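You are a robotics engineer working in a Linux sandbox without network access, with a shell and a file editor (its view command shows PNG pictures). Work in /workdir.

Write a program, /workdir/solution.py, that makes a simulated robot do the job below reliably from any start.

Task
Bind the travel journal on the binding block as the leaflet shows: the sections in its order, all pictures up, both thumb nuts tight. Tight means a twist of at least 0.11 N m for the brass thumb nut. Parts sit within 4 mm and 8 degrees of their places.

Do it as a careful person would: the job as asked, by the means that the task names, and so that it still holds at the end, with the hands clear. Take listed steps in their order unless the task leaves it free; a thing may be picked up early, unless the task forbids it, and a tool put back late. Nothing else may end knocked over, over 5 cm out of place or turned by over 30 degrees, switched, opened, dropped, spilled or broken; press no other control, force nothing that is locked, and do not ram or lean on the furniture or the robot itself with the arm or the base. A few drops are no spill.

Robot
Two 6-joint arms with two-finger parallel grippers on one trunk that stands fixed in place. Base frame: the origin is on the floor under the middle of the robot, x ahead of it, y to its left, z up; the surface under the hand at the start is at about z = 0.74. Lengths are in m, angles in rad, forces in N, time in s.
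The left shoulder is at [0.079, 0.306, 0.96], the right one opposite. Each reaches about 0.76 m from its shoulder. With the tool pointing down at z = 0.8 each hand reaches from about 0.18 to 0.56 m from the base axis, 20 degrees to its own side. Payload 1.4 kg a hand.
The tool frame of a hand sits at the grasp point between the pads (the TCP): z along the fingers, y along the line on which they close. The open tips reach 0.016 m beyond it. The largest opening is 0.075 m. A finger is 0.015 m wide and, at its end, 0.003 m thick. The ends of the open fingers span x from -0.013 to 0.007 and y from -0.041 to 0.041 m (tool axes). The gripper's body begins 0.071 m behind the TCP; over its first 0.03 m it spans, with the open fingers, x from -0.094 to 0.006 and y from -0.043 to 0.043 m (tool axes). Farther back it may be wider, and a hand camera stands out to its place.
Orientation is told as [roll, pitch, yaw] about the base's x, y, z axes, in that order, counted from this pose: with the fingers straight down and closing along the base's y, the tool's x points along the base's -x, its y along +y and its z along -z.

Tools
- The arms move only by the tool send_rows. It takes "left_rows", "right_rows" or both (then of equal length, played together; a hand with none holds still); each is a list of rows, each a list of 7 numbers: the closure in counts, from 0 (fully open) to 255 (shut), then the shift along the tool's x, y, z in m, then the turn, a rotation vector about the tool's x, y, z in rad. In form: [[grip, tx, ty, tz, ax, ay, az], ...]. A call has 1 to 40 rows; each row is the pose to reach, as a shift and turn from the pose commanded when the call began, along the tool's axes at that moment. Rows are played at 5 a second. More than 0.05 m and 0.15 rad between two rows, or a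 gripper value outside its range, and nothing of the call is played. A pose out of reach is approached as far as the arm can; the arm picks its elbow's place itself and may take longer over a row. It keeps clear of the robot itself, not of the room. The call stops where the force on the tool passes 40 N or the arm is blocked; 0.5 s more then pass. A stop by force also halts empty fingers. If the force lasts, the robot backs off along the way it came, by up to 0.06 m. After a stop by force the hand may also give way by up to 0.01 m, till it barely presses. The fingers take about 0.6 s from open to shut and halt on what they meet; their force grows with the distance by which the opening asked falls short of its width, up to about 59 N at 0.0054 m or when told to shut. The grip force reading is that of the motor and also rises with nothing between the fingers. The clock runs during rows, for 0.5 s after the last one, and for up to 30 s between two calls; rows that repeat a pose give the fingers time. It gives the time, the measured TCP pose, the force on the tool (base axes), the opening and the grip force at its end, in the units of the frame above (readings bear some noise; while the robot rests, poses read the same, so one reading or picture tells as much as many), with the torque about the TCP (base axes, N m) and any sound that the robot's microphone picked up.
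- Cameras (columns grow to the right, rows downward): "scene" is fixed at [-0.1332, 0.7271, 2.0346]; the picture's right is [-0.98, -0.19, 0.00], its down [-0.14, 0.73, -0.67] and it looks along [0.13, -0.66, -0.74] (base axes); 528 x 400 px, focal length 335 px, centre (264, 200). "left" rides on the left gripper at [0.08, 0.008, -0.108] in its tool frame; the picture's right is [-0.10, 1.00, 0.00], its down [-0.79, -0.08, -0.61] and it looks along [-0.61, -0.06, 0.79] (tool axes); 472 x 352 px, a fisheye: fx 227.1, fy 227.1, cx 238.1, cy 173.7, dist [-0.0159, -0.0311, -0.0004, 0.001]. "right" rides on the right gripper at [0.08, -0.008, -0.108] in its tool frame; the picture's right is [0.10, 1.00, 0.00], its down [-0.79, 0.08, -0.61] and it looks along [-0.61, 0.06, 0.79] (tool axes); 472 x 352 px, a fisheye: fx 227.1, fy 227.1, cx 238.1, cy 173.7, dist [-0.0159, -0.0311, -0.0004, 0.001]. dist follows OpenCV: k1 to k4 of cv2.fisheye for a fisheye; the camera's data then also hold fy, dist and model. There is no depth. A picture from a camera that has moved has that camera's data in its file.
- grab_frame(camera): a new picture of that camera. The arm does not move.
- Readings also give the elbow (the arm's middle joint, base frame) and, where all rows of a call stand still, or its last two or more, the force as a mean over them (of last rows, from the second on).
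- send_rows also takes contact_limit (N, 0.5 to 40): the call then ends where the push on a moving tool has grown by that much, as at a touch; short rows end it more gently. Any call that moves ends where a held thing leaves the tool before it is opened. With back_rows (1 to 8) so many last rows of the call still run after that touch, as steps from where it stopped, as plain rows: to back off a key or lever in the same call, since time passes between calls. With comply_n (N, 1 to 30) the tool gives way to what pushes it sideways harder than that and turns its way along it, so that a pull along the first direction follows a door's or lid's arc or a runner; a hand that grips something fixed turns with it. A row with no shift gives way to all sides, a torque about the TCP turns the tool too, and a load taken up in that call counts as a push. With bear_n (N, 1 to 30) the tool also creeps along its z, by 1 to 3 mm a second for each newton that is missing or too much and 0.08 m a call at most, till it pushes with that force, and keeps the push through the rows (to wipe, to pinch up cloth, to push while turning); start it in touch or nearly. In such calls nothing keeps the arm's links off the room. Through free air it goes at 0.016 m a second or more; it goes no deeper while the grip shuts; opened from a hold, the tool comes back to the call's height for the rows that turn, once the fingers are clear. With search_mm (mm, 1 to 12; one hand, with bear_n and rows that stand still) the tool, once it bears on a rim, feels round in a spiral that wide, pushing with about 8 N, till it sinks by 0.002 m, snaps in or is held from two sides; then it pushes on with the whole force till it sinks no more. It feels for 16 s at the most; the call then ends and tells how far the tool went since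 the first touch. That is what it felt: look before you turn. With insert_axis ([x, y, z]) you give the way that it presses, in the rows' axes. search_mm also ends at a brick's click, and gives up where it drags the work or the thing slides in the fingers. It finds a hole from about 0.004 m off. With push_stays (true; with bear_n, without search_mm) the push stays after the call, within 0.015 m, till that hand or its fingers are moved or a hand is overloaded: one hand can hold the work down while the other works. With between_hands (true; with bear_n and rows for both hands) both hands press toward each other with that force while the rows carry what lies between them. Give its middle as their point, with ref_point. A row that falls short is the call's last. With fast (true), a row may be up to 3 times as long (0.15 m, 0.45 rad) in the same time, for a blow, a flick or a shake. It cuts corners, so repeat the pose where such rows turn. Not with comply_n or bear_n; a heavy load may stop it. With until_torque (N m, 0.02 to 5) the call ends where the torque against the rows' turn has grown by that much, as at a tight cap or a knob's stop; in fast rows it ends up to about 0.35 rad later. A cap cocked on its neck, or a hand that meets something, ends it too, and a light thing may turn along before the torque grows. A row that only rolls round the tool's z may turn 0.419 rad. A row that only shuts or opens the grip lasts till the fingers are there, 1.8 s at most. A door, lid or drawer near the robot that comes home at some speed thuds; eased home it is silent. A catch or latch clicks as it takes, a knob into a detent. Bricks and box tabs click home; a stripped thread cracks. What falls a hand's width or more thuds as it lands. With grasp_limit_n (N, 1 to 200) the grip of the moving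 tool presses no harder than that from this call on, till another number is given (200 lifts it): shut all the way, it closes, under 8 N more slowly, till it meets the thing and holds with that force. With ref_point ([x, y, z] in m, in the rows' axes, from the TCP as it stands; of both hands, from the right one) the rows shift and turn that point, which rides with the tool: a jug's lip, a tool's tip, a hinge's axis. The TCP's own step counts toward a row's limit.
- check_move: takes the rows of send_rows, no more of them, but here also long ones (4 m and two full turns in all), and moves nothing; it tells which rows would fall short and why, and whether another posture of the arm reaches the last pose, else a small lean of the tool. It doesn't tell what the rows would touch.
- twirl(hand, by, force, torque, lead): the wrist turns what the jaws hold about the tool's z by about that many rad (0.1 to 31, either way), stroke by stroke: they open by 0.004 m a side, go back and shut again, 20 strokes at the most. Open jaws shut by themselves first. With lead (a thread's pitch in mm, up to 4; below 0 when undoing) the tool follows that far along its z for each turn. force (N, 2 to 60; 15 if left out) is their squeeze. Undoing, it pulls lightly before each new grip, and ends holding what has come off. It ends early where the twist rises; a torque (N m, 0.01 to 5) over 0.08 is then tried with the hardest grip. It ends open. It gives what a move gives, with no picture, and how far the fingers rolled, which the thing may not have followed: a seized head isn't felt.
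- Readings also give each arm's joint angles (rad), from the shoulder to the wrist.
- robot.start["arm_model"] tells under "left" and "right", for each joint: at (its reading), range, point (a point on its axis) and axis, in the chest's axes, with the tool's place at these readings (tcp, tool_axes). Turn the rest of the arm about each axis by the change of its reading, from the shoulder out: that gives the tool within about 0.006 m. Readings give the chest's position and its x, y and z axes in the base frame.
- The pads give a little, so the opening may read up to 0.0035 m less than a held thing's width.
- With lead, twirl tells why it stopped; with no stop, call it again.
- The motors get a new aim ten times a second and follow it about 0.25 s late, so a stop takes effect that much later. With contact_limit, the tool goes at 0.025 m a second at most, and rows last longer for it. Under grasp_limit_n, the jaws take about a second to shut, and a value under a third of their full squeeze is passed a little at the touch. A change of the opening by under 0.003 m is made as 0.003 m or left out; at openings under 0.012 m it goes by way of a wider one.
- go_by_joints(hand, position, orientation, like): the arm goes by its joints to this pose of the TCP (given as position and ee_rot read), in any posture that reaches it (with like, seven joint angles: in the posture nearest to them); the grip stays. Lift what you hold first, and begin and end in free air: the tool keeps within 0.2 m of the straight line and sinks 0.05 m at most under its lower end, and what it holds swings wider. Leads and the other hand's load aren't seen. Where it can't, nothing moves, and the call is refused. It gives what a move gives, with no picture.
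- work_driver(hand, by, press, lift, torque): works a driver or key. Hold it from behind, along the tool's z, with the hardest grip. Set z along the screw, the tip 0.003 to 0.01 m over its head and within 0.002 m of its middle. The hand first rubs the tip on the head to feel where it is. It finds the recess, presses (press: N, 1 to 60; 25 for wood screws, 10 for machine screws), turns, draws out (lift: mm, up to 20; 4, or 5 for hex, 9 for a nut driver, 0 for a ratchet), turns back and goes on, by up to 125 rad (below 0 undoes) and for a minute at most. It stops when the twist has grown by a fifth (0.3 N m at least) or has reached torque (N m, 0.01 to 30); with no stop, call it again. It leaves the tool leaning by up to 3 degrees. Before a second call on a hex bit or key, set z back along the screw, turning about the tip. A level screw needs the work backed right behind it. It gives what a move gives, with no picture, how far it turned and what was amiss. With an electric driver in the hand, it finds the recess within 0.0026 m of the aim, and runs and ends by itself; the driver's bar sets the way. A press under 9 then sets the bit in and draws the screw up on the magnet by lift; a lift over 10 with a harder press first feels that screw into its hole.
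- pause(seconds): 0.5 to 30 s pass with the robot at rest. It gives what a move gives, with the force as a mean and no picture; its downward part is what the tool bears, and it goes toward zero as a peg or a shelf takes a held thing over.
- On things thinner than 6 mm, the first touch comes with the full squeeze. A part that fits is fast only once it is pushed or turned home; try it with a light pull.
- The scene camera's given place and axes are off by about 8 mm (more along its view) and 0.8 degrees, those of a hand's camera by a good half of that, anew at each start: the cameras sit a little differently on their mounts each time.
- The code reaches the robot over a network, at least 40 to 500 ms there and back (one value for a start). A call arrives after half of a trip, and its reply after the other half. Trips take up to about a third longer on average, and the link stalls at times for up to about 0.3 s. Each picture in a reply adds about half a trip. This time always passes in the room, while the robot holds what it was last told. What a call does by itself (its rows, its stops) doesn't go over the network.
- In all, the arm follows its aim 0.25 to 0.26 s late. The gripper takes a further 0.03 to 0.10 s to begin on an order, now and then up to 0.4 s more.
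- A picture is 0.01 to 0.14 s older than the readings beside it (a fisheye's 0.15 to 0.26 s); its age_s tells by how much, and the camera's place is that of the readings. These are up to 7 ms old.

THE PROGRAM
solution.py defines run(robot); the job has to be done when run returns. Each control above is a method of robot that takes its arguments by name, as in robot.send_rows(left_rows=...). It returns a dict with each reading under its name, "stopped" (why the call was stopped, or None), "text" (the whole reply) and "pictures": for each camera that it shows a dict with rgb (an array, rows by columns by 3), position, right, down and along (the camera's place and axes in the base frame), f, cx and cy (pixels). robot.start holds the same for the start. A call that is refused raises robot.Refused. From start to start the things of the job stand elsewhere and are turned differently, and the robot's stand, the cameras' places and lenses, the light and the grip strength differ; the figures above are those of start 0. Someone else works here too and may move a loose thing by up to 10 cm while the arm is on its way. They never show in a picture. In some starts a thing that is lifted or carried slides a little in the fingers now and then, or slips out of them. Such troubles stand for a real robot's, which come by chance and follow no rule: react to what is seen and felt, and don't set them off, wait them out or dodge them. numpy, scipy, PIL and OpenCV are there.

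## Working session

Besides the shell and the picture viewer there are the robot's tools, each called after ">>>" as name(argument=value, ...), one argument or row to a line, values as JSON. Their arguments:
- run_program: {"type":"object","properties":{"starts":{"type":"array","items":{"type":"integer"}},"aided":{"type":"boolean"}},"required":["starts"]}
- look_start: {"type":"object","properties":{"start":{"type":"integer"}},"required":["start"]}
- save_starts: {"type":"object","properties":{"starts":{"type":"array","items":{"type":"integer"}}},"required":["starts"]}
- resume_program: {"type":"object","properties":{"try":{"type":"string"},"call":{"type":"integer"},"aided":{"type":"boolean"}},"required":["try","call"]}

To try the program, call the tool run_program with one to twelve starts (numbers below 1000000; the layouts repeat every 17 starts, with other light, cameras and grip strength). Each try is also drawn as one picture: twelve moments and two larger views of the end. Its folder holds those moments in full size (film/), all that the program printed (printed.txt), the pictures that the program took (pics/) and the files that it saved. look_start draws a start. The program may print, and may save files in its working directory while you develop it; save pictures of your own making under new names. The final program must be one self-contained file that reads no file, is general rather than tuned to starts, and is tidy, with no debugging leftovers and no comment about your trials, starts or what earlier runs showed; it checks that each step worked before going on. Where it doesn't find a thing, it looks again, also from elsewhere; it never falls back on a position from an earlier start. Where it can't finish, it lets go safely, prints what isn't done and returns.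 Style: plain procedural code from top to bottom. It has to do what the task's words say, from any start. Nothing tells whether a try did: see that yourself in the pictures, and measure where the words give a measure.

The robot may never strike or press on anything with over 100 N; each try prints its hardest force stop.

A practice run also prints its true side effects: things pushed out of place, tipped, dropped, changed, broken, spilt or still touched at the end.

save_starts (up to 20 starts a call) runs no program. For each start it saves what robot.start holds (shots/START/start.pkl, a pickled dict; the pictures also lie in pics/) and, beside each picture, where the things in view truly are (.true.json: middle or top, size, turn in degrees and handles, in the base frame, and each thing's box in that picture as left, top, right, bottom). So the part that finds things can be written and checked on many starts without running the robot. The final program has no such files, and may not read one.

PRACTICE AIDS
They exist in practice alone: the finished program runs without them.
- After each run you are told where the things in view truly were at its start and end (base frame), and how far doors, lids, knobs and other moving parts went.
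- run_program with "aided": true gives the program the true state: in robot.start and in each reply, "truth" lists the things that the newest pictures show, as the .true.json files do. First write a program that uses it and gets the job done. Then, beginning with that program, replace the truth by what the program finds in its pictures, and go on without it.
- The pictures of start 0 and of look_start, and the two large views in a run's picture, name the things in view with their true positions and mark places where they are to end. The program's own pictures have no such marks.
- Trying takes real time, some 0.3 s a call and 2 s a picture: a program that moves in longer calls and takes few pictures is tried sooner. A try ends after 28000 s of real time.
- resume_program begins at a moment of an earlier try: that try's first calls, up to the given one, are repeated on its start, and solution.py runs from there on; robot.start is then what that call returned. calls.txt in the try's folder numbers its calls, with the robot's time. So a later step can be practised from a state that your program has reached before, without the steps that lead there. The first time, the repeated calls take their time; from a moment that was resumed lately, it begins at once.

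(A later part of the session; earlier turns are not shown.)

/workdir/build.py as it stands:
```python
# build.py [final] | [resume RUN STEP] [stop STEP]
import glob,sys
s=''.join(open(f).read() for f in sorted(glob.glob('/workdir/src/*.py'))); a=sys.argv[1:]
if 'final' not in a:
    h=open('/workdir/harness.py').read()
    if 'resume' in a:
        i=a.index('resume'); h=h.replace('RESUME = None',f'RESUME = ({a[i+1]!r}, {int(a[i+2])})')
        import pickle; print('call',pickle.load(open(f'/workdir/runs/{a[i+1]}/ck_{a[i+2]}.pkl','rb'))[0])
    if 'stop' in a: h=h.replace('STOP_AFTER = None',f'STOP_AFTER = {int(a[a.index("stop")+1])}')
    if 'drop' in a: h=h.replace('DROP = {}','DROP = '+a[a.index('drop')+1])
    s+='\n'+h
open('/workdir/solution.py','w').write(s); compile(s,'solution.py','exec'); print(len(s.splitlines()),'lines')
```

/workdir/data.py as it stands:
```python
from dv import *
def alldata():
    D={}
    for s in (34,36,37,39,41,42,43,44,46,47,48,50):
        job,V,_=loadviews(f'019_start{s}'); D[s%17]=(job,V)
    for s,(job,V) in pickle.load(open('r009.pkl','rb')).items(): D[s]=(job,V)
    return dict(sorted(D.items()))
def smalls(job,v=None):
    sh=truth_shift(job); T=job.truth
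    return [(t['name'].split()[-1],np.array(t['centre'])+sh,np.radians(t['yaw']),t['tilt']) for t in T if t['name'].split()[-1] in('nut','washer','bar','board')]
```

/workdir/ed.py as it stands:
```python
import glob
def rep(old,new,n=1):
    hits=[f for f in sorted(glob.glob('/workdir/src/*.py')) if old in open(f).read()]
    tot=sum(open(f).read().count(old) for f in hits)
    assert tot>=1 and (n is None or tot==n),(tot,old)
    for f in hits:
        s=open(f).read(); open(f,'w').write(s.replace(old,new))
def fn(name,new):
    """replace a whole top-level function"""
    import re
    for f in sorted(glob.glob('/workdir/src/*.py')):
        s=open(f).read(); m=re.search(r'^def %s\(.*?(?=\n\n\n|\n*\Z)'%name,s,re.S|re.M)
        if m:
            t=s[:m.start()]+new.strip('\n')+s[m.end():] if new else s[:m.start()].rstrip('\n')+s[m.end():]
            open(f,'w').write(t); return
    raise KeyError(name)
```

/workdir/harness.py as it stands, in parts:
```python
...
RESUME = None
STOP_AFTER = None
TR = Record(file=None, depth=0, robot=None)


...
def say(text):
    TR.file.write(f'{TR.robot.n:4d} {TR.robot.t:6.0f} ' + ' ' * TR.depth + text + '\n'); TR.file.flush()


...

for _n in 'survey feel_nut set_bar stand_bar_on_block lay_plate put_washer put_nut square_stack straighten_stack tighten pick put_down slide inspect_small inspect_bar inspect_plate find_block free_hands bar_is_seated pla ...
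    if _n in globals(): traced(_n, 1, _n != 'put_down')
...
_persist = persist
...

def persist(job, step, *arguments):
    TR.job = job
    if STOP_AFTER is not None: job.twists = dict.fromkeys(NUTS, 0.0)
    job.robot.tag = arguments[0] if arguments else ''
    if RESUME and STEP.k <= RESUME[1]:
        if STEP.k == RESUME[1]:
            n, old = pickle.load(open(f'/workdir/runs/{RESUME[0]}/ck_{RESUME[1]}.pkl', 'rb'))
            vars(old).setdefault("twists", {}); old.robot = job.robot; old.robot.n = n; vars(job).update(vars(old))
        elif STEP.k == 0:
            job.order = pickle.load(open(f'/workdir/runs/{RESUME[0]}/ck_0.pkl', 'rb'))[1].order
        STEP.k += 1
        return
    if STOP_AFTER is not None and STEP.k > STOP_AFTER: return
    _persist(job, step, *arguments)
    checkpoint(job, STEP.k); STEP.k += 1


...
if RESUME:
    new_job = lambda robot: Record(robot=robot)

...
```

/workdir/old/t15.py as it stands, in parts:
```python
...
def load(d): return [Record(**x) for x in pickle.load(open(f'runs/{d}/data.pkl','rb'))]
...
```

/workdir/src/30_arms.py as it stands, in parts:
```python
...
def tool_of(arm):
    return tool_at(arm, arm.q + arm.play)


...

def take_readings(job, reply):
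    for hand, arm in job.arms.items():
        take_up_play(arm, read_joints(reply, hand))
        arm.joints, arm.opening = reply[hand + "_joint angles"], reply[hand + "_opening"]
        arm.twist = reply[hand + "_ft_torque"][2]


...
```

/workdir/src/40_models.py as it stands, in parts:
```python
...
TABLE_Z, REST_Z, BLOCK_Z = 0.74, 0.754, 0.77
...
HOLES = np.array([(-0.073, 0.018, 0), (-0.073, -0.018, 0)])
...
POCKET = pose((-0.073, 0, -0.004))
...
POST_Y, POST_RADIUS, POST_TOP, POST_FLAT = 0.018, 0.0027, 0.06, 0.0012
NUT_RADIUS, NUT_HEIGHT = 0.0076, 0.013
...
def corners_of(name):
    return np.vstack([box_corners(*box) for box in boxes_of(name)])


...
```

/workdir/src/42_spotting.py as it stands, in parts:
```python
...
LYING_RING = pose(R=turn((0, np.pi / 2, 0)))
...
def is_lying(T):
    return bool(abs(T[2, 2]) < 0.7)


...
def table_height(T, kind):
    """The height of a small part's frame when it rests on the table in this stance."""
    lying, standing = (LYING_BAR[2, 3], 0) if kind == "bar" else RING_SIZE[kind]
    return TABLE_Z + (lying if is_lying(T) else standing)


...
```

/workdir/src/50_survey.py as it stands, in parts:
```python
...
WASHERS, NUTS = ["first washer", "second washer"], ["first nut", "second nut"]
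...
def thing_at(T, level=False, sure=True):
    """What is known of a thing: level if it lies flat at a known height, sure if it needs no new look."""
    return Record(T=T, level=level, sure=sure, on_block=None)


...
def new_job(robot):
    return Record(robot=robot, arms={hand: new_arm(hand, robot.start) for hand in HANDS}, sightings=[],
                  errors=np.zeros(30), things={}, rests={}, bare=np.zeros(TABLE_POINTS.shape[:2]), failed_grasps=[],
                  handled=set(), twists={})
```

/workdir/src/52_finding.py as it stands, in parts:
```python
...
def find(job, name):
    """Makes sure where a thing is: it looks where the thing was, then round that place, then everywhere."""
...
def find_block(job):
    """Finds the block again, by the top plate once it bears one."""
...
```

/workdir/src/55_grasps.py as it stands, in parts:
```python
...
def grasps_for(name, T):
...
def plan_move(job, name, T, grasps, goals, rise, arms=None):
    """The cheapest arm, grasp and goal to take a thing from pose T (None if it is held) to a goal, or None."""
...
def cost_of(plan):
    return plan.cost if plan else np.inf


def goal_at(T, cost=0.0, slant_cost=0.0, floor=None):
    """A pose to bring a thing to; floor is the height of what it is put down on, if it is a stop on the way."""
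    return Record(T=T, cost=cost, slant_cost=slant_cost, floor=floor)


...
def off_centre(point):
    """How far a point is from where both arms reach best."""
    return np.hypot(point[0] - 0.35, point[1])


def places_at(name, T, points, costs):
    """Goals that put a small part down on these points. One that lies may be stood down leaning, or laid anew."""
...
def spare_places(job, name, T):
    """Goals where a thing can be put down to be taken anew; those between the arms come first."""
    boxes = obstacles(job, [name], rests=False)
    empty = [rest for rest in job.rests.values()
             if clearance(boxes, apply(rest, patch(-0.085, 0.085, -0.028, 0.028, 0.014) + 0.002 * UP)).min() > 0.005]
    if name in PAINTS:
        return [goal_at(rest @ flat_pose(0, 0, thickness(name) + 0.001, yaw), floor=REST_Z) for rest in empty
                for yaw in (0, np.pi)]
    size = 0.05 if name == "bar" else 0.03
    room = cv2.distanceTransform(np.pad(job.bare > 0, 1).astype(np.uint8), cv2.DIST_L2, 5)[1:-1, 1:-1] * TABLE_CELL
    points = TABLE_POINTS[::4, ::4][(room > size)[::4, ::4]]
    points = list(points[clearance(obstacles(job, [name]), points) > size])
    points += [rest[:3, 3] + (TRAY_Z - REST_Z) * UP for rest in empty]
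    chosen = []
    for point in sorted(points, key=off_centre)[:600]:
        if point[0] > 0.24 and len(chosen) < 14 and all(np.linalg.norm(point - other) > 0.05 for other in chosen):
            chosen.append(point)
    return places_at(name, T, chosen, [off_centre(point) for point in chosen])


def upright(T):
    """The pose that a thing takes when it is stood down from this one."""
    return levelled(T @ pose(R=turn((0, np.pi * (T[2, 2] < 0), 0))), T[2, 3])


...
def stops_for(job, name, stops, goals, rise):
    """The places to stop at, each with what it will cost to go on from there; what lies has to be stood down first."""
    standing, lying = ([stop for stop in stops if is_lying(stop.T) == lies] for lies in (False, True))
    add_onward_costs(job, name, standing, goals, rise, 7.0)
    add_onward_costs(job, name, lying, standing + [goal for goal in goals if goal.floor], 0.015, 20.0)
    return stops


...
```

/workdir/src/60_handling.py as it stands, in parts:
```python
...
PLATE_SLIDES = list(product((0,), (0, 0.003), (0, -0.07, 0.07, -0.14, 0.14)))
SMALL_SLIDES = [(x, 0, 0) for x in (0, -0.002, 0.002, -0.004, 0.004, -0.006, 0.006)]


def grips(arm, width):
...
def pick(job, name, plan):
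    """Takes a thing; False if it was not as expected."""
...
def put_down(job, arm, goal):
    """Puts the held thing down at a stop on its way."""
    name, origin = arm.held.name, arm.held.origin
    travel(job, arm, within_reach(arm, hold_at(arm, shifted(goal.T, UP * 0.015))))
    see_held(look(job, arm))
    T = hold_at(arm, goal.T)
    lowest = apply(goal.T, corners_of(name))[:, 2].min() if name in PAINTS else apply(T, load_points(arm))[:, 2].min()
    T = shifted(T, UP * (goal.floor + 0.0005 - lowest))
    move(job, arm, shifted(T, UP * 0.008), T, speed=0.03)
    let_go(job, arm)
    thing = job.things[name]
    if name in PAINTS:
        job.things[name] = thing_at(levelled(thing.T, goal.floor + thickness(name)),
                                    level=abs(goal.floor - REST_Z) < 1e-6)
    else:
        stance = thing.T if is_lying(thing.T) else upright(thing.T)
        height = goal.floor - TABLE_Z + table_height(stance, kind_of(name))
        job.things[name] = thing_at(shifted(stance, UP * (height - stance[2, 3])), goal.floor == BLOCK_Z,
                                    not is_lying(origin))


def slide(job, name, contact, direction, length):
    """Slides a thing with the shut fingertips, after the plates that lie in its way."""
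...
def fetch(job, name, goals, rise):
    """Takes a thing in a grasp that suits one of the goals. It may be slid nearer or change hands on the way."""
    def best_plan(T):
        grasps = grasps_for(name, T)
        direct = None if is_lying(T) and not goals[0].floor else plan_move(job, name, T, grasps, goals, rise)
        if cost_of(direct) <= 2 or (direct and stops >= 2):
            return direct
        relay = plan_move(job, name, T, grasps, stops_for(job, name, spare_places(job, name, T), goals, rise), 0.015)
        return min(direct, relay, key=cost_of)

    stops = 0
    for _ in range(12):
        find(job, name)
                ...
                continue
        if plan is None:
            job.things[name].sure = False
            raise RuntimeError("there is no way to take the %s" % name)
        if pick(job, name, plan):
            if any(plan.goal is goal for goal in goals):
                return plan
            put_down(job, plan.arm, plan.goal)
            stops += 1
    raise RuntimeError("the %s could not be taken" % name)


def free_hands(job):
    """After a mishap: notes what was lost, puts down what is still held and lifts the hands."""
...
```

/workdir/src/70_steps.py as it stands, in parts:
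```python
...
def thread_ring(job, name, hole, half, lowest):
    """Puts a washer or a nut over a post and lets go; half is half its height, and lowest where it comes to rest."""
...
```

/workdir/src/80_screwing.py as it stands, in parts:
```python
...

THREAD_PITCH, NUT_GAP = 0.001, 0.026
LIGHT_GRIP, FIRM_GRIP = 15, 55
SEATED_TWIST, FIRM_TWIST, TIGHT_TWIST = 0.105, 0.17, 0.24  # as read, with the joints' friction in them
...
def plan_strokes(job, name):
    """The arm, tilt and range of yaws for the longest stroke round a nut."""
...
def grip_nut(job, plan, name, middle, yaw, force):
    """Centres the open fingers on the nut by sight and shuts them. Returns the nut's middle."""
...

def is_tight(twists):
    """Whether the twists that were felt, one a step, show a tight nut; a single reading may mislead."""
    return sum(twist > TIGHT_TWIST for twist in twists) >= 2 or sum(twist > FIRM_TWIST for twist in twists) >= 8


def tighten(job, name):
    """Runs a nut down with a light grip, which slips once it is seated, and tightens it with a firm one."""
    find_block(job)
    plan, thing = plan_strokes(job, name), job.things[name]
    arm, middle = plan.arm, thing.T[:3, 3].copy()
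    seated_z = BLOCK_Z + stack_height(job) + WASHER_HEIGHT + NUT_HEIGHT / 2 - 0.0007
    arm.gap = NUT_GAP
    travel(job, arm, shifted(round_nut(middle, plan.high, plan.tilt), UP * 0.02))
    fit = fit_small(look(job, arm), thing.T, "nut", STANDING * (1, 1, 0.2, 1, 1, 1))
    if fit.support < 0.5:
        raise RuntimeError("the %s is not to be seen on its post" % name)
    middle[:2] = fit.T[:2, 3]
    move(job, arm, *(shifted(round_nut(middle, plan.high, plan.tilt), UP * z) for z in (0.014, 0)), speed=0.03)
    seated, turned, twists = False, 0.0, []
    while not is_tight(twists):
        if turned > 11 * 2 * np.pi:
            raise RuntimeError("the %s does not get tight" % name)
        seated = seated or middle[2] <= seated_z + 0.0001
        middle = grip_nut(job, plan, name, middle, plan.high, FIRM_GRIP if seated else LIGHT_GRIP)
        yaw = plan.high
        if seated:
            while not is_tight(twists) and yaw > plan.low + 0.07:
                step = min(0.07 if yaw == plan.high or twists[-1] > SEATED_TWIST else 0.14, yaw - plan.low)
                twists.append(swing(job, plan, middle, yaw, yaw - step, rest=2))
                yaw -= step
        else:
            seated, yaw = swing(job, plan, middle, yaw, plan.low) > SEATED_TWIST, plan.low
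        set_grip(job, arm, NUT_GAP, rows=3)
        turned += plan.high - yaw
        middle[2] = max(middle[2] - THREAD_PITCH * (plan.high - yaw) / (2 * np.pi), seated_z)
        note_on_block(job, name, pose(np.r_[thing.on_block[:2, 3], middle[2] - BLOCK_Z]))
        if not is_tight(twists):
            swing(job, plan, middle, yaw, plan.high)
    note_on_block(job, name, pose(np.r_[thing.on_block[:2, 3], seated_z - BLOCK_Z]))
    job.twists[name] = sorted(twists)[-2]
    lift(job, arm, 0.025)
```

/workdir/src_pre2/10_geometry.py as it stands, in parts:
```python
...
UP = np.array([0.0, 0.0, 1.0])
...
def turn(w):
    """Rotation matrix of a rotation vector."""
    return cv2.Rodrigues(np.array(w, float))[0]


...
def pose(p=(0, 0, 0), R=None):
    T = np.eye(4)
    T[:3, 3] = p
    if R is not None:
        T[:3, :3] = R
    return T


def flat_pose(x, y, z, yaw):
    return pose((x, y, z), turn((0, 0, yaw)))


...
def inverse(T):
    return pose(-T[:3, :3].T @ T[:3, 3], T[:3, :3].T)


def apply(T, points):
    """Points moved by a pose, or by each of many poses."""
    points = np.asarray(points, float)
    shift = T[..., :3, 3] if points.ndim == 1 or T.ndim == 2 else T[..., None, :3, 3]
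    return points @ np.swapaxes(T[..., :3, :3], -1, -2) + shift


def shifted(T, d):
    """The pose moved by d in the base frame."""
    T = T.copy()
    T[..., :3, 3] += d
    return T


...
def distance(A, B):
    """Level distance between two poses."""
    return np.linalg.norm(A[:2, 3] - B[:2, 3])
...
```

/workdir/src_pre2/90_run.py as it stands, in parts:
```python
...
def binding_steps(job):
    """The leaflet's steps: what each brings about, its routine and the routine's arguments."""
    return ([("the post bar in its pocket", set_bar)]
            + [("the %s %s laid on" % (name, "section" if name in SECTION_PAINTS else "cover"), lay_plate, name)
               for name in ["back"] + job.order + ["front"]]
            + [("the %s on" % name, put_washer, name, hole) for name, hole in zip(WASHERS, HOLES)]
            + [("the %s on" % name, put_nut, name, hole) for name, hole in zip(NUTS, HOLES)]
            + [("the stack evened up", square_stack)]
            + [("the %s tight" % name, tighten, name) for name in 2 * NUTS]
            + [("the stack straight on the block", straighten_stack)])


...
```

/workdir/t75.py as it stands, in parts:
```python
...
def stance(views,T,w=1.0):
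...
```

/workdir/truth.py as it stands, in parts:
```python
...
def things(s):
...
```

```bash
cd /workdir && python - <<'E'
import glob,re
for f in sorted(glob.glob('runs/04[34]_*/trace.txt')):
    if '120' in f: continue
    L=open(f).read().splitlines(); res=[]; cur=None
    for l in L:
        if re.search(r' tighten (first|second) nut',l): cur=dict(span=0,n=0,sw=[],t0=int(l.split()[1]),t=0); res.append(cur)
        elif 'checkpoint' in l: cur=None
        elif cur is not None:
            cur['t']=int(l.split()[1])-cur['t0']
            m=re.search(r'(-?[\d.]+)\.\.(-?[\d.]+)',l)
            if 'plan_strokes' in l and m: cur['span']=float(m[2])-float(m[1])
            if 'grip_nut' in l and '->' in l: cur['n']+=1; cur['sw']=[]
            if '!!' in l: print(l)
    print(f[5:-10],' | '.join('%.1fx%d=%.1f..%.1f %ds'%(c['span'],c['n'],c['span']*(c['n']-1)/6.283,c['span']*c['n']/6.283,c['t']) for c in res))
E
```

```text
043_start102 2.0x20=6.2..6.5 569s | 2.4x17=6.1..6.5 451s | 2.0x1=0.0..0.3 44s | 2.5x1=0.0..0.4 39s
 551   1425  !! swing: the left arm was stopped: stopped in row 9 (left hand): the held thing left the tool; the commanded pose is now the measured one
043_start103 4.1x10=5.8..6.5 267s | 3.8x2=0.6..1.2 47s | 4.1x11=6.6..7.2 285s | 4.1x1=0.0..0.6 27s | 4.1x1=0.0..0.7 24s
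043_start104 2.0x20=6.2..6.5 423s | 2.8x15=6.1..6.6 319s | 2.0x1=0.0..0.3 23s | 2.6x1=0.0..0.4 31s
043_start105 4.0x11=6.4..7.0 231s | 4.1x11=6.6..7.2 267s | 4.1x1=0.0..0.6 29s | 4.1x1=0.0..0.7 22s
043_start106 4.1x11=6.6..7.2 254s | 4.1x11=6.6..7.2 245s | 4.1x1=0.0..0.7 25s | 4.1x1=0.0..0.7 26s
043_start107 4.1x11=6.6..7.2 284s | 4.1x11=6.6..7.2 273s | 4.1x1=0.0..0.7 30s | 4.1x1=0.0..0.7 27s
043_start108 4.1x11=6.6..7.2 258s | 4.1x11=6.6..7.2 255s | 4.1x1=0.0..0.7 27s | 4.1x1=0.0..0.7 28s
043_start109 2.5x17=6.3..6.7 462s | 4.0x11=6.3..6.9 250s | 2.5x1=0.0..0.4 24s | 4.0x1=0.0..0.6 27s
043_start110 4.0x11=6.4..7.0 257s | 4.1x11=6.5..7.1 272s | 4.0x1=0.0..0.6 24s | 4.1x1=0.0..0.6 30s
043_start111 4.1x11=6.5..7.1 296s | 4.1x11=6.5..7.1 285s | 4.1x1=0.0..0.6 24s | 4.1x1=0.0..0.6 28s
043_start112 3.9x11=6.2..6.8 260s | 4.1x11=6.6..7.2 314s | 3.9x1=0.0..0.6 34s | 4.1x1=0.0..0.7 38s
043_start113 
044_start114 4.1x11=6.6..7.2 260s | 4.1x11=6.6..7.2 249s | 4.1x1=0.0..0.7 24s | 4.1x1=0.0..0.7 24s
044_start115 2.6x16=6.2..6.6 437s | 4.0x11=6.4..7.0 255s | 2.7x1=0.0..0.4 34s | 4.0x1=0.0..0.6 24s
 491   1110  !! swing: the left arm was stopped: stopped in row 25 (left hand): the held thing left the tool; the commanded pose is now the measured one
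044_start116 4.1x10=5.8..6.5 226s | 4.0x2=0.6..1.3 49s | 4.1x11=6.5..7.1 259s | 4.1x1=0.0..0.6 20s | 4.1x1=0.0..0.6 23s
044_start117 2.4x17=6.1..6.5 426s | 3.9x11=6.2..6.8 230s | 2.5x1=0.0..0.4 29s | 4.0x1=0.0..0.6 29s
044_start118 4.1x11=6.6..7.2 252s | 4.1x11=6.6..7.2 242s | 4.1x1=0.0..0.7 22s | 4.1x1=0.0..0.7 30s
044_start119 2.0x20=6.0..6.3 488s | 2.4x17=6.1..6.5 407s | 2.0x1=0.0..0.3 31s | 2.2x1=0.0..0.3 33s
044_start121 2.0x20=6.2..6.5 451s | 2.8x15=6.3..6.7 342s | 2.0x1=0.0..0.3 24s | 2.7x1=0.0..0.4 21s
044_start123 4.1x11=6.6..7.2 257s | 4.1x11=6.6..7.2 242s | 4.1x1=0.0..0.7 21s | 4.1x1=0.0..0.7 27s
044_start126 2.4x17=6.1..6.5 417s | 3.9x11=6.2..6.8 263s | 2.5x1=0.0..0.4 21s | 4.0x1=0.0..0.6 22s
044_start129 3.9x11=6.2..6.8 222s | 4.1x11=6.6..7.2 277s | 3.9x1=0.0..0.6 29s | 4.1x1=0.0..0.7 21s
044_start130 4.1x11=6.6..7.2 252s | 4.1x11=6.5..7.1 270s | 4.1x1=0.0..0.7 30s | 4.1x1=0.0..0.6 31s
```

```bash
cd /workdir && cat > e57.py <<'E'
from ed import *
rep('''def take_readings(job, reply):
''','''def take_readings(job, reply):
    job.time = reply["time"]
''')
rep('''handled=set(), twists={})''','''handled=set(), upper_ends={}, twists={}, time=robot.start["time"])''')
rep('''    return places_at(name, T, chosen, [off_centre(point) for point in chosen])
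''','''    goals = places_at(name, T, chosen, [off_centre(point) for point in chosen])
    if name in job.upper_ends and is_lying(T):
        return [goal for goal in goals if goal.T[2, :3] @ T[:3, :3].T @ job.upper_ends[name] > -0.7]
    return goals
''')
rep('''        job.things[name] = thing_at(shifted(stance, UP * (height - stance[2, 3])), goal.floor == BLOCK_Z,
                                    not is_lying(origin))
''','''        job.things[name] = thing_at(shifted(stance, UP * (height - stance[2, 3])), goal.floor == BLOCK_Z,
                                    not is_lying(origin) and not is_lying(stance))
    if name in job.upper_ends:
        job.upper_ends[name] = thing.T[:3, :3] @ origin[:3, :3].T @ job.upper_ends[name]
''')
fn('persist','''def persist(job, step, *arguments):
    """Tries a step till it has worked; after a few mishaps, or a long while, the last one is passed on."""
    mishap, began = None, job.time
    for _ in range(6):
        try:
            if mishap:
                free_hands(job)
            if "block" in job.things and not job.things["block"].sure:
                find_block(job)
            return step(job, *arguments)
        except (RuntimeError, LookupError, ValueError, job.robot.Refused) as error:
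            mishap = error
        if job.time - began > PATIENCE:
            break
    raise RuntimeError(mishap)
''')
rep('''SMALL_SLIDES = [(x, 0, 0) for x in (0, -0.002, 0.002, -0.004, 0.004, -0.006, 0.006)]
''','''SMALL_SLIDES = [(x, 0, 0) for x in (0, -0.002, 0.002, -0.004, 0.004, -0.006, 0.006)]
PATIENCE = 2000  # seconds, for all tries of one step
''')
fn('put_nut','''def lay_on_side(job, name):
    """Lays a standing nut down, so that it can be stood up on its other end."""
    goals = [goal_at(place.T @ LYING_RING @ pose(R=turn((0, -short, 0))), place.cost + 2 * short, floor=place.floor)
             for place in spare_places(job, name, job.things[name].T) for short in (0, 0.16, 0.32)]
    plan = fetch(job, name, goals, 0.015)
    put_down(job, plan.arm, plan.goal)


def put_nut(job, name, hole):
    if job.upper_ends.get(name, UP)[2] < -0.7:
        find(job, name)
        if not is_lying(job.things[name].T):
            lay_on_side(job, name)
    thread_ring(job, name, hole, NUT_HEIGHT / 2, POCKET[2, 3] + POST_TOP)
''')
rep('''def is_tight(twists):''','''def take_off(job, plan, name, middle, yaw):
    """Takes hold of a nut that has not caught the thread. Its ends look alike, and the lower one must come up."""
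    T = pose(grip_nut(job, plan, name, middle, yaw, LIGHT_GRIP))
    plan.arm.held = Record(name=name, T=inverse(tool_of(plan.arm)) @ T, points=corners_of(name), origin=T,
                           grasp=grasp((0, 0, 0), yaw, plan.tilt, 0, 2 * NUT_RADIUS))
    job.upper_ends[name] = -UP
    del job.things[name]


def is_tight(twists):''')
rep('''def tighten(job, name):
    """Runs a nut down with a light grip, which slips once it is seated, and tightens it with a firm one."""
''','''def tighten(job, name, hole):
    """Runs a nut down with a light grip, which slips once it is seated, and tightens it with a firm one."""
    if name not in job.things or job.things[name].on_block is None:
        put_nut(job, name, hole)
''')
rep('''    seated, turned, twists = False, 0.0, []
    while not is_tight(twists):
        if turned > 11 * 2 * np.pi:
            raise RuntimeError("the %s does not get tight" % name)
''','''    seated, turns_left, twists = False, (middle[2] - seated_z) / THREAD_PITCH + SPARE_TURNS, []
    while not is_tight(twists):
        if turns_left < 0:
            if max(twists) < FIRM_TWIST:
                take_off(job, plan, name, middle, plan.high)
            raise RuntimeError("the %s does not get tight" % name)
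''')
rep('''        turned += plan.high - yaw
        middle[2] = max(middle[2] - THREAD_PITCH * (plan.high - yaw) / (2 * np.pi), seated_z)
''','''        turns = (plan.high - yaw) / (2 * np.pi)
        turns_left -= turns
        middle[2] = max(middle[2] - THREAD_PITCH * turns, seated_z)
''')
rep('THREAD_PITCH, NUT_GAP = 0.001, 0.026','THREAD_PITCH, SPARE_TURNS, NUT_GAP = 0.001, 2.5, 0.026')
rep('''[("the %s tight" % name, tighten, name) for name in 2 * NUTS]''','''2 * [("the %s tight" % name, tighten, name, hole) for name, hole in zip(NUTS, HOLES)]''')
E
python e57.py && python - <<'E'
s=open('/workdir/harness.py').read()
s=s.replace('vars(old).setdefault("twists", {});','vars(old).setdefault("twists", {}); vars(old).setdefault("upper_ends", {}); vars(old).setdefault("time", job.robot.t);')
s=s.replace("new_job = lambda robot: Record(robot=robot)","new_job = lambda robot: Record(robot=robot, time=0)")
s=s.replace("'survey feel_nut set_bar","'survey lay_on_side take_off feel_nut set_bar")
s=s.replace("""    _persist(job, step, *arguments)
""","""    if step is put_nut and arguments[0] in FLIP: job.upper_ends[arguments[0]] = -UP
    _persist(job, step, *arguments)
    if step in (put_nut, tighten): say('## nuts ' + str([(t['centre'], t['tilt']) for t in job.robot.truth or [] if 'nut' in t['name']]))
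""")
s=s.replace("STOP_AFTER = None\n","STOP_AFTER = None\nFLIP = ()\n",1)
open('/workdir/harness.py','w').write(s)
s=open('/workdir/build.py').read()
s=s.replace("    if 'drop' in a","    if 'flip' in a: h=h.replace('FLIP = ()','FLIP = '+a[a.index('flip')+1])\n    if 'drop' in a")
open('/workdir/build.py','w').write(s)
E
python build.py final && python lint.py; cat dry.py | head -60; ls runs/044_start120/ck_13.pkl
```

```text
2994 lines
dups []
2994 lines; longest 120 over 130: 0 over 120: 0
['print("The journal is bound. The nuts took %.2f and %.2f N m, as read."', 'print("Stopped, as %s. Not done: %s." % (error, "; ".join(step[0] for step in steps)))', 'print("The hands are not clear, as %s." % error)']
# offline dry run of the planner: motions are replaced by teleports
import dv
from data import *
import time
import functools; alldata=functools.cache(alldata); deg=np.degrees
def desc(p):
    g=p.grasp; R=g.T[:3,:3]
    return f"{p.arm.hand[0].upper()}{p.cost:.1f}"+(f"[u{g.point[0]*1e3:.0f},t{deg(g.tilt):.0f},r{deg(np.arcsin(R[2,1])):.0f}]" if p.cost>2.2 or len(sys.argv)==2 else '')
def f_pick(job,name,plan):
    out.append(('>' if plan.goal.floor else '')+desc(plan)); plan.arm.held=Record(name=name); del job.things[name]; return True
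def f_put(job,arm,goal):
    n=arm.held.name; arm.held=None; T=goal.T
    if n in PAINTS: job.things[n]=thing_at(levelled(T,REST_Z+thickness(n)))
    else:
        st=T if is_lying(T) else levelled(T@pose(R=turn((0,np.pi*(T[2,2]<0),0))),0)
        job.things[n]=thing_at(pose(np.r_[T[:2,3],goal.floor-TABLE_Z+table_height(st,kind_of(n))],st[:3,:3])); out.append(f'({T[0,3]:.2f},{T[1,3]:.2f}{"L" if is_lying(T) else ""})')
_hook=dv.plan_hook
def f_hook(job,name,contact,direction,length):
    c,d,l=contact,direction,length
    h=_hook(job,name,c,d,l); out.append(f'hook:{name[:5]}{l*1e3:.0f}'+(f'/{deg(np.arccos(-h.first[2,2])):.0f}' if h else '/NONE')); return h
no=lambda *a,**k:None
dv.pick=f_pick; dv.put_down=f_put; dv.plan_hook=f_hook; dv.find=no; dv.travel=no; dv.move=no; dv.settle=no; dv.look_at_block=lambda job,arm:(None,job.things['block'].T); dv.hold_at=lambda arm,T:T; dv.within_reach=lambda arm,T:T
import glob,os
def from_data(s):
    j0,V=alldata()[s]
    job=Record(arms=j0.arms,things={n:thing_at(j0.things[n].T) for n in FLAT_THINGS},bare=np.zeros(TABLE_POINTS.shape[:2]),failed_grasps=[])
    job.rests={n:levelled(job.things[n].T,REST_Z) for n in PAINTS}
    for v in V:
        if v.tag.startswith('survey'): note_bare_table(job,v)
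    nn=list(NUTS); ww=list(WASHERS)
    for k,c,yaw,tilt in smalls(j0):
        if k=='bar': job.things['bar']=thing_at(flat_pose(*c[:2],c[2]-.0295,yaw)) if not tilt else thing_at(agreed_places([(v,f) for v in V if v.tag.startswith('survey') for f in spot_small(v,'bar')],'bar')[0].T)
        if k=='nut' and nn: job.things[nn.pop(0)]=thing_at(pose(c) if not tilt else flat_pose(*c[:2],.7473,yaw)@LYING_RING)
        if k=='washer' and ww: job.things[ww.pop(0)]=thing_at(pose(np.r_[c[:2],.7585]))
    return job
for s in [int(a) for a in sys.argv[1:]] or range(17):
    t0=time.time(); cks=sorted(f for f in glob.glob('runs/0[3-9]*_start*/ck_0.pkl') if int(f.split('start')[1].split('/')[0])%17==s)
    job=pickle.load(open(cks[-1],'rb'))[1] if cks else from_data(s)
    job.handled=set()
    for a in job.arms.values(): a.held=None; a.berth=0.022
    B=job.things['block'].T; line=[]
    for name in ['bar','back']+['purple','yellow','teal','red','green','pink','blue','orange','front']+WASHERS+NUTS:
        out=[]
        if name not in job.things: line.append(name+'?'); continue
        if name=='bar':
            seat=POCKET; goals=[goal_at(B@POCKET@flat_pose(0,0,0,a),slant_cost=4) for a in (0,np.pi)]; rise=.03
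            try: stand_bar_on_block(job,goals)
            except RuntimeError as e: out.append('FAIL1')
        elif name in PAINTS: seat=pose((0,0,stack_height(job)+thickness(name))); goals=[goal_at(shifted(B@seat,UP*.013),slant_cost=1)]; rise=.05-seat[2,3]
        else:
            h=HOLES[int(name[0]=='s')]; seat=pose(h+(0,0,.0415 if 'wash' in name else .056)); goals=[goal_at(flat_pose(*apply(B,h+(0,0,.056)),a),slant_cost=9) for a in np.arange(24)*np.pi/12]; rise=.016
        try: dv.fetch(job,name,goals,rise).arm.held=None
        except RuntimeError as e: out=out[:5]+['FAIL']
        note_on_block(job,name,seat); line+=[name.split()[-1][:2]+':'+' '.join(out)]*(len(out)>1 or len(out[0])>4 or out[0]=='FAIL')
    for n in [n for n in NUTS if n in job.things]:
        try: p=plan_strokes(job,n); line.append(f'{p.arm.hand[0]}t{deg(p.tilt):.0f}:{p.high-p.low:.1f}')
        except RuntimeError: line.append('NOSTROKE')
    width=2*PLATE_HALF[1]
    G=[grasp((-0.035,0,0.012),yaw,tilt,roll,width,abs(tilt)+20*abs(roll),-0.001,spare=0.019) for yaw in (0,np.pi) for tilt in np.radians((-24,-12,0,12,24,33)) for roll in (0,-0.03,0.03)]
    goals=[goal_at(B@pose((way,0,0)),12*(0.09-way)) for way in np.arange(0,0.091,0.015)]
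runs/044_start120/ck_13.pkl
```

```bash
cd /workdir && sed -i 's/    job.handled=set()/    job.handled=set(); job.upper_ends={}/' dry.py && cat > t61.py <<'E'
import dv, glob, pickle, sys, time
from dv import *
deg=np.degrees; out=[]
def f_pick(job,name,plan):
    g=plan.grasp; T=job.things[name].T; R=g.T[:3,:3]; E=plan.goal.T@g.T
    out.append(f"{plan.arm.hand[0].upper()}{plan.cost:.1f}[t{deg(g.tilt):.0f} r{deg(np.arcsin((T@g.T)[2,1])):.0f}->t{deg(np.arcsin(-E[2,0])):.0f} r{deg(np.arcsin(E[2,1])):.0f}]")
    plan.arm.held=Record(name=name,T=inverse(g.T),origin=T); del job.things[name]; return True
def f_put(job,arm,goal):
    n=arm.held.name; o=arm.held.origin; arm.held=None; T=goal.T
    job.upper_ends[n]=T[:3,:3]@o[:3,:3].T@job.upper_ends[n]
    st=flat_pose(0,0,0,np.arctan2(T[1,2],T[0,2])+np.pi*np.random.randint(2))@LYING_RING if is_lying(T) else upright(T)
    job.things[n]=thing_at(pose(np.r_[T[:2,3],goal.floor-TABLE_Z+table_height(st,'nut')],st[:3,:3])); out.append(f'({T[0,3]:.2f},{T[1,3]:.2f},{goal.floor:.3f}{"L" if is_lying(T) else ""} up{job.upper_ends[n][2]:.1f})')
no=lambda *a,**k:None
dv.pick=f_pick; dv.put_down=f_put; dv.find=no
for s in map(int,sys.argv[1:]):
    t0=time.time(); f=sorted(f for f in glob.glob('runs/04[34]_start*/ck_16.pkl') if int(f.split('start')[1].split('/')[0])%17==s)
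    if not f: f=sorted(f for f in glob.glob('runs/03[89]_start*/ck_16.pkl') if int(f.split('start')[1].split('/')[0])%17==s)
    job=pickle.load(open(f[-1],'rb'))[1]; job.upper_ends={}; out.clear(); name=NUTS[s%2]; hole=HOLES[s%2]
    p=plan_strokes(job,name); T=pose(job.things[name].T[:3,3]); del job.things[name]; job.upper_ends[name]=-UP
    g=grasp((0,0,0),p.high,p.tilt,0,2*NUT_RADIUS,lowest=-.0038)
    try:
        plan=plan_move(job,name,None,[g],spare_places(job,name,T),0.015,[p.arm])
        p.arm.held=Record(name=name,origin=T); f_put(job,p.arm,plan.goal)
        dv.lay_on_side(job,name)
        spot=apply(job.things['block'].T,hole+(0,0,POCKET[2,3]+POST_TOP))
        dv.fetch(job,name,[goal_at(flat_pose(*spot,yaw),slant_cost=9) for yaw in np.arange(24)*np.pi/12],0.0225)
    except Exception as e: out.append(repr(e))
    print(s,' '.join(out),'%.0fs'%(time.time()-t0),flush=True)
E
(python t61.py 0 1 2 3 4 5 6 7 8 > /tmp/a.txt 2>&1 &  python t61.py 9 10 11 12 13 14 15 16 > /tmp/b.txt 2>&1; wait); cat /tmp/a.txt /tmp/b.txt
```

```text
0 (0.35,0.06,0.740 up-1.0) L1.3[t-20 r0->t52 r0] (0.38,-0.05,0.744L up-0.3) R3.0[t45 r-0->t-36 r-0] (0.38,-0.05,0.744 up0.9) L1.2[t-10 r0->t-10 r0] 2s
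1 (0.34,0.07,0.740 up-1.0) L2.2[t0 r0->t-0 r0] (0.34,0.07,0.740 up-1.0) L2.2[t0 r0->t-0 r0] (0.34,0.07,0.740 up-1.0) L2.2[t0 r0->t-0 r0] (0.34,0.07,0.740 up-1.0) L2.2[t0 r0->t-0 r0] (0.34,0.07,0.740 up-1.0) L2.2[t0 r0->t-0 r0] (0.34,0.07,0.740 up-1.0) L2.2[t0 r0->t-0 r0] (0.34,0.07,0.740 up-1.0) L2.2[t0 r0->t-0 r0] (0.34,0.07,0.740 up-1.0) L2.2[t0 r0->t-0 r0] (0.34,0.07,0.740 up-1.0) L2.2[t0 r0->t-0 r0] (0.34,0.07,0.740 up-1.0) L2.2[t0 r0->t-0 r0] (0.34,0.07,0.740 up-1.0) L2.2[t0 r0->t-0 r0] (0.34,0.07,0.740 up-1.0) L2.2[t0 r0->t-0 r0] (0.34,0.07,0.740 up-1.0) RuntimeError('the second nut could not be taken') 27s
2 (0.36,0.01,0.744 up-1.0) L1.3[t-20 r0->t52 r0] (0.36,0.01,0.744L up-0.3) R2.7[t45 r0->t-36 r-0] (0.36,0.01,0.744 up0.9) L1.2[t-10 r0->t-10 r0] 2s
3 (0.35,0.00,0.740 up-1.0) L1.6[t43 r0->t-38 r0] (0.37,0.11,0.740L up-0.2) R1.8[t50 r0->t-31 r-0] (0.35,0.00,0.740 up1.0) L0.1[t0 r0->t-0 r0] 2s
4 (0.36,0.06,0.740 up-1.0) L1.7[t37 r0->t-33 r-14] (0.32,-0.04,0.744L up-0.3) R1.9[t45 r-0->t-36 r-0] (0.32,-0.04,0.744 up0.9) L0.0[t0 r0->t-0 r0] 2s
5 (0.25,0.06,0.744 up-1.0) L2.3[t0 r0->t-0 r0] (0.35,0.16,0.740 up-1.0) L1.8[t48 r0->t-31 r-15] (0.43,0.14,0.740L up-0.2) L4.9[t20 r-0->t20 r-0] (0.46,0.08,0.740L up-0.2) L4.9[t25 r0->t25 r0] (0.46,0.08,0.740L up-0.2) L4.9[t25 r0->t25 r0] (0.46,0.08,0.740L up-0.2) L4.9[t25 r-0->t25 r-0] (0.46,0.08,0.740L up-0.2) L4.9[t25 r0->t25 r0] (0.46,0.08,0.740L up-0.2) L4.9[t25 r0->t25 r0] (0.46,0.08,0.740L up-0.2) L4.9[t25 r0->t25 r0] (0.46,0.08,0.740L up-0.2) L4.9[t25 r0->t25 r0] (0.46,0.08,0.740L up-0.2) L4.9[t25 r-0->t25 r-0] (0.46,0.08,0.740L up-0.2) L4.9[t25 r0->t25 r0] (0.46,0.08,0.740L up-0.2) L4.9[t25 r0->t25 r0] (0.46,0.08,0.740L up-0.2) L4.9[t25 r0->t25 r0] (0.46,0.08,0.740L up-0.2) RuntimeError('the second nut could not be taken')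 14s
6 (0.30,-0.04,0.740 up-1.0) L2.1[t43 r0->t-27 r-14] (0.26,0.06,0.744L up-0.3) L4.7[t45 r-0->t45 r-0] (0.32,0.04,0.740L up-0.3) R2.3[t45 r-0->t-28 r-0] (0.30,-0.04,0.740 up0.8) L0.0[t0 r0->t-0 r0] 5s
7 (0.39,0.04,0.744 up-1.0) L1.2[t-20 r0->t52 r0] (0.39,0.04,0.744L up-0.3) L4.9[t40 r0->t40 r0] (0.39,0.04,0.744L up-0.3) R2.0[t45 r-0->t-36 r-0] (0.32,-0.05,0.740 up0.9) L0.2[t0 r0->t-0 r0] 3s
8 (0.37,0.08,0.744 up-1.0) L1.6[t43 r0->t-38 r0] (0.34,0.19,0.740L up-0.2) L2.3[t-30 r-0->t51 r-0] (0.32,-0.02,0.740 up1.0) L0.1[t0 r0->t-0 r0] 2s
9 (0.33,-0.03,0.744 up-1.0) L1.6[t43 r0->t-38 r0] (0.29,0.07,0.740L up-0.2) R2.7[t45 r10->t-37 r1] (0.33,-0.03,0.744 up1.0) L0.0[t0 r0->t-0 r0] 2s
10 (0.37,0.04,0.744 up-1.0) L1.7[t37 r0->t-33 r14] (0.37,0.04,0.744L up-0.3) R2.0[t45 r0->t-36 r0] (0.37,0.04,0.744 up0.9) L0.1[t0 r0->t-0 r0] 2s
11 (0.43,-0.04,0.740 up-1.0) R2.3[t0 r0->t-0 r0] (0.29,-0.01,0.740 up-1.0) R2.2[t0 r0->t-0 r0] (0.29,-0.01,0.740 up-1.0) R2.2[t0 r0->t-0 r0] (0.29,-0.01,0.740 up-1.0) R2.2[t0 r0->t-0 r0] (0.29,-0.01,0.740 up-1.0) R2.2[t0 r0->t-0 r0] (0.29,-0.01,0.740 up-1.0) R2.2[t0 r0->t-0 r0] (0.29,-0.01,0.740 up-1.0) R2.2[t0 r0->t-0 r0] (0.29,-0.01,0.740 up-1.0) R2.2[t0 r0->t-0 r0] (0.29,-0.01,0.740 up-1.0) R2.2[t0 r0->t-0 r0] (0.29,-0.01,0.740 up-1.0) R2.2[t0 r0->t-0 r0] (0.29,-0.01,0.740 up-1.0) R2.2[t0 r0->t-0 r0] (0.29,-0.01,0.740 up-1.0) R2.2[t0 r0->t-0 r0] (0.29,-0.01,0.740 up-1.0) RuntimeError('the second nut could not be taken') 20s
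12 (0.36,0.02,0.740 up-1.0) L1.6[t43 r0->t-38 r0] (0.33,0.16,0.744L up-0.2) L2.3[t45 r-0->t-36 r-0] (0.33,0.16,0.744 up1.0) L0.0[t0 r0->t-0 r0] 2s
13 (0.36,0.00,0.740 up-1.0) L1.7[t37 r0->t-33 r14] (0.36,0.00,0.740L up-0.3) R1.9[t45 r-0->t-36 r-0] (0.36,0.00,0.740 up0.9) L0.1[t0 r0->t-0 r0] 2s
14 (0.28,0.05,0.744 up-1.0) L1.4[t-20 r0->t52 r0] (0.28,0.05,0.744L up-0.3) R3.4[t50 r10->t-32 r1] (0.34,-0.04,0.740 up0.9) L0.5[t10 r0->t10 r0] 2s
15 (0.36,0.03,0.744 up-1.0) L1.2[t-20 r0->t52 r0] (0.36,0.03,0.744L up-0.3) R2.0[t-30 r0->t51 r0] (0.36,0.03,0.744 up0.9) L0.2[t0 r0->t-0 r0] 2s
16 (0.36,-0.04,0.744 up-1.0) L1.7[t43 r0->t-38 r0] (0.32,0.19,0.740L up-0.2) L4.8[t45 r0->t45 r0] (0.36,-0.04,0.744L up-0.2) R1.8[t45 r0->t-36 r-0] (0.36,-0.04,0.744 up1.0) L0.1[t0 r0->t-0 r0] 3s
```

```bash
cd /workdir && cat dry.sh && sh dry.sh > /tmp/dry_before.txt 2>&1; cat > e58.py <<'E'
from ed import *
fn('lay_on_side','''def lay_on_side(job, name):
    """Lays a standing nut down, or so nearly that it tips over, so that it can be stood up on its other end."""
    thing = job.things[name]
    grasps = [g for g in grasps_for(name, thing.T) if g.T[1, 1] > 0.98]
    goals = [goal_at(place.T @ pose(R=turn((0, side * (np.pi / 2 - short), 0))), place.cost + 2 * short, 0, place.floor)
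             for place in spare_places(job, name, thing.T) for side in (1, -1) for short in (0, 0.16, 0.32)]
    stances = [thing.T @ flat_pose(0, 0, 0, yaw) for yaw in np.arange(12) * np.pi / 6]
    plan, thing.T = min(((plan_move(job, name, T, grasps, goals, 0.015), T) for T in stances),
                        key=lambda option: cost_of(option[0]))
    if plan is None or not pick(job, name, plan):
        raise RuntimeError("the %s could not be turned over" % name)
    put_down(job, plan.arm, plan.goal)
''')
rep('''        if cost_of(direct) <= 2 or (direct and stops >= 2):
            return direct
        relay = plan_move(job, name, T, grasps, stops_for(job, name, spare_places(job, name, T), goals, rise), 0.015)
        return min(direct, relay, key=cost_of)

    stops = 0
''','''        if cost_of(direct) <= 2 or (direct and len(stops) >= 2):
            return direct
        places = stops_for(job, name, spare_places(job, name, T), goals, rise)
        for place, stop in product(places, stops[:-1]):
            place.cost += 2 * (is_lying(place.T) and is_lying(stop) and distance(place.T, stop) < 0.07)
        return min(direct, plan_move(job, name, T, grasps, places, 0.015), key=cost_of)

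    stops = []
''')
rep('''            stops += 1
''','''            stops.append(plan.goal.T)
''')
E
python e58.py && python build.py final && python lint.py | head -2 && (python t61.py 0 1 2 3 4 5 6 7 8 > /tmp/a.txt 2>&1 &  python t61.py 9 10 11 12 13 14 15 16 > /tmp/b.txt 2>&1; wait); cat /tmp/a.txt /tmp/b.txt | cut -c1-420
```

```text
export OMP_NUM_THREADS=1; python dry.py 0 1 2 3 4 5 6 7 > v/d1.txt 2>&1 & python dry.py 8 9 10 11 12 13 14 16 > v/d2.txt 2>&1; wait; cat v/d1.txt v/d2.txt
3002 lines
dups []
3002 lines; longest 120 over 130: 0 over 120: 0
0 (0.35,0.06,0.740 up-1.0) L1.2[t-20 r0->t52 r0] (0.38,-0.05,0.744L up-0.3) R3.0[t45 r0->t-36 r0] (0.38,-0.05,0.744 up0.9) L1.2[t-10 r0->t-10 r0] 2s
1 (0.34,0.07,0.740 up-1.0) L1.7[t37 r0->t-35 r0] (0.30,0.11,0.740L up-0.3) R4.3[t45 r10->t-37 r1] (0.34,-0.07,0.740 up0.9) R0.6[t-10 r0->t-10 r0] 2s
2 (0.36,0.01,0.744 up-1.0) L1.3[t-20 r0->t52 r0] (0.36,0.01,0.744L up-0.3) R2.7[t45 r0->t-36 r-0] (0.36,0.01,0.744 up0.9) L1.2[t-10 r0->t-10 r0] 2s
3 (0.35,0.00,0.740 up-1.0) R1.3[t-20 r0->t52 r0] (0.31,-0.04,0.740L up-0.3) R4.7[t40 r0->t40 r0] (0.35,0.00,0.740L up-0.3) L1.9[t45 r0->t-36 r-0] (0.37,0.11,0.740 up0.9) L0.0[t0 r0->t-0 r0] 3s
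4 (0.36,0.06,0.740 up-1.0) R1.4[t-20 r0->t52 r0] (0.32,-0.04,0.744L up-0.3) L1.9[t50 r0->t-31 r0] (0.30,0.07,0.740 up0.9) L0.0[t0 r0->t-0 r0] 2s
5 (0.25,0.06,0.744 up-1.0) L1.5[t-20 r0->t52 r0] (0.50,-0.01,0.744L up-0.3) R2.2[t45 r-0->t-36 r0] (0.28,-0.05,0.740 up0.9) R0.6[t-10 r0->t-10 r0] 2s
6 (0.30,-0.04,0.740 up-1.0) R1.3[t-20 r0->t52 r0] (0.32,0.10,0.740L up-0.3) L1.9[t45 r-0->t-36 r-0] (0.32,0.16,0.740 up0.9) L0.0[t0 r0->t-0 r0] 2s
7 (0.39,0.04,0.744 up-1.0) L1.2[t-20 r0->t52 r0] (0.39,0.04,0.744L up-0.3) L4.9[t40 r0->t40 r0] (0.39,0.04,0.744L up-0.3) R2.0[t45 r-0->t-36 r-0] (0.32,-0.05,0.740 up0.9) L0.2[t0 r0->t-0 r0] 3s
8 (0.37,0.08,0.744 up-1.0) L1.2[t-20 r0->t52 r0] (0.32,-0.02,0.740L up-0.3) R2.3[t40 r-0->t-33 r0] (0.32,-0.02,0.740 up0.8) L0.1[t0 r0->t-0 r0] 2s
9 (0.33,-0.03,0.744 up-1.0) R1.2[t-20 r0->t52 r0] (0.33,-0.03,0.744L up-0.3) L1.8[t45 r0->t-36 r0] (0.33,-0.03,0.744 up0.9) L0.0[t0 r0->t-0 r0] 2s
10 (0.37,0.04,0.744 up-1.0) L1.3[t-20 r0->t52 r0] (0.37,0.04,0.744L up-0.3) R2.0[t45 r-0->t-36 r-0] (0.37,0.04,0.744 up0.9) L0.1[t0 r0->t-0 r0] 2s
11 (0.43,-0.04,0.740 up-1.0) R1.4[t-20 r0->t52 r0] (0.40,-0.14,0.744L up-0.3) L2.0[t45 r-0->t-36 r0] (0.43,-0.04,0.740 up0.9) R0.1[t0 r0->t-0 r0] 2s
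12 (0.36,0.02,0.740 up-1.0) R1.2[t-20 r0->t52 r0] (0.36,0.02,0.740L up-0.3) R4.7[t45 r0->t45 r0] (0.36,0.02,0.740L up-0.3) L1.9[t45 r0->t-36 r0] (0.33,0.16,0.744 up0.9) L0.0[t0 r0->t-0 r0] 3s
13 (0.36,0.00,0.740 up-1.0) L1.2[t-20 r0->t52 r0] (0.36,0.00,0.740L up-0.3) R1.9[t45 r0->t-36 r-0] (0.36,0.00,0.740 up0.9) L0.1[t0 r0->t-0 r0] 2s
14 (0.28,0.05,0.744 up-1.0) L1.4[t-20 r0->t52 r0] (0.28,0.05,0.744L up-0.3) R3.4[t50 r10->t-32 r1] (0.34,-0.04,0.740 up0.9) L0.5[t10 r0->t10 r0] 2s
15 (0.36,0.03,0.744 up-1.0) L1.2[t-20 r0->t52 r0] (0.36,0.03,0.744L up-0.3) R2.0[t-30 r0->t51 r-0] (0.36,0.03,0.744 up0.9) L0.2[t0 r0->t-0 r0] 2s
16 (0.36,-0.04,0.744 up-1.0) R1.2[t-20 r0->t52 r0] (0.36,-0.04,0.744L up-0.3) R2.9[t-20 r0->t53 r0] (0.36,-0.04,0.744 up0.8) L0.1[t0 r0->t-0 r0] 2s
```

```bash
cd /workdir && sh dry.sh > /tmp/dry_after.txt 2>&1; diff <(sed 's/[0-9]*s$//' /tmp/dry_before.txt) <(sed 's/[0-9]*s$//' /tmp/dry_after.txt) | cut -c1-300 | head; head -3 /tmp/dry_after.txt | cut -c1-300; python build.py flip "('first nut',)"
```

```text
0 ba:>R4.2[u0,t48,r0] (0.52,0.00) L1.4 | te:hook:green105/18 hook:blue122/30 hook:teal139/54 L1.8 | pi:hook:pink55/21 R0.9 | fr:hook:front30/42 hook:front15/33 R3.8[u73,t-33,r6] | wa:>R2.6[u0,t0,r0] (0.35,0.06) L1.2 | wa:>R2.0 (0.35,0.06) L0.6 | nu:>R2.7[u0,t0,r0] (0.35,0.06) L1.1 | nu:>R2.0 (0.35,0
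1 ba:>R1.5 (0.42,0.02) L0.1 | nu:>R2.7[u0,t-30,r0] (0.34,0.07) L0.0 | lt0:4.1 | lt0:4.1 | SQ:l t12 way90 3s
2 ba:>R2.8[u0,t24,r0] (0.51,0.01) L1.0 | te:hook:green75/0 hook:blue85/9 hook:teal90/30 L1.8 | pi:hook:pink85/24 R1.5 | fr:hook:front40/39 L4.0[u-73,t39,r9] | wa:>R2.2 (0.36,0.01) L0.8 | wa:>R1.7 (0.36,0.01) L0.3 | nu:>R2.1 (0.36,0.01) L0.8 | nu:>R2.8[u0,t43,r0] (0.36,0.01) L0.3 | lt28:2.0 | lt14:2.
3197 lines
```

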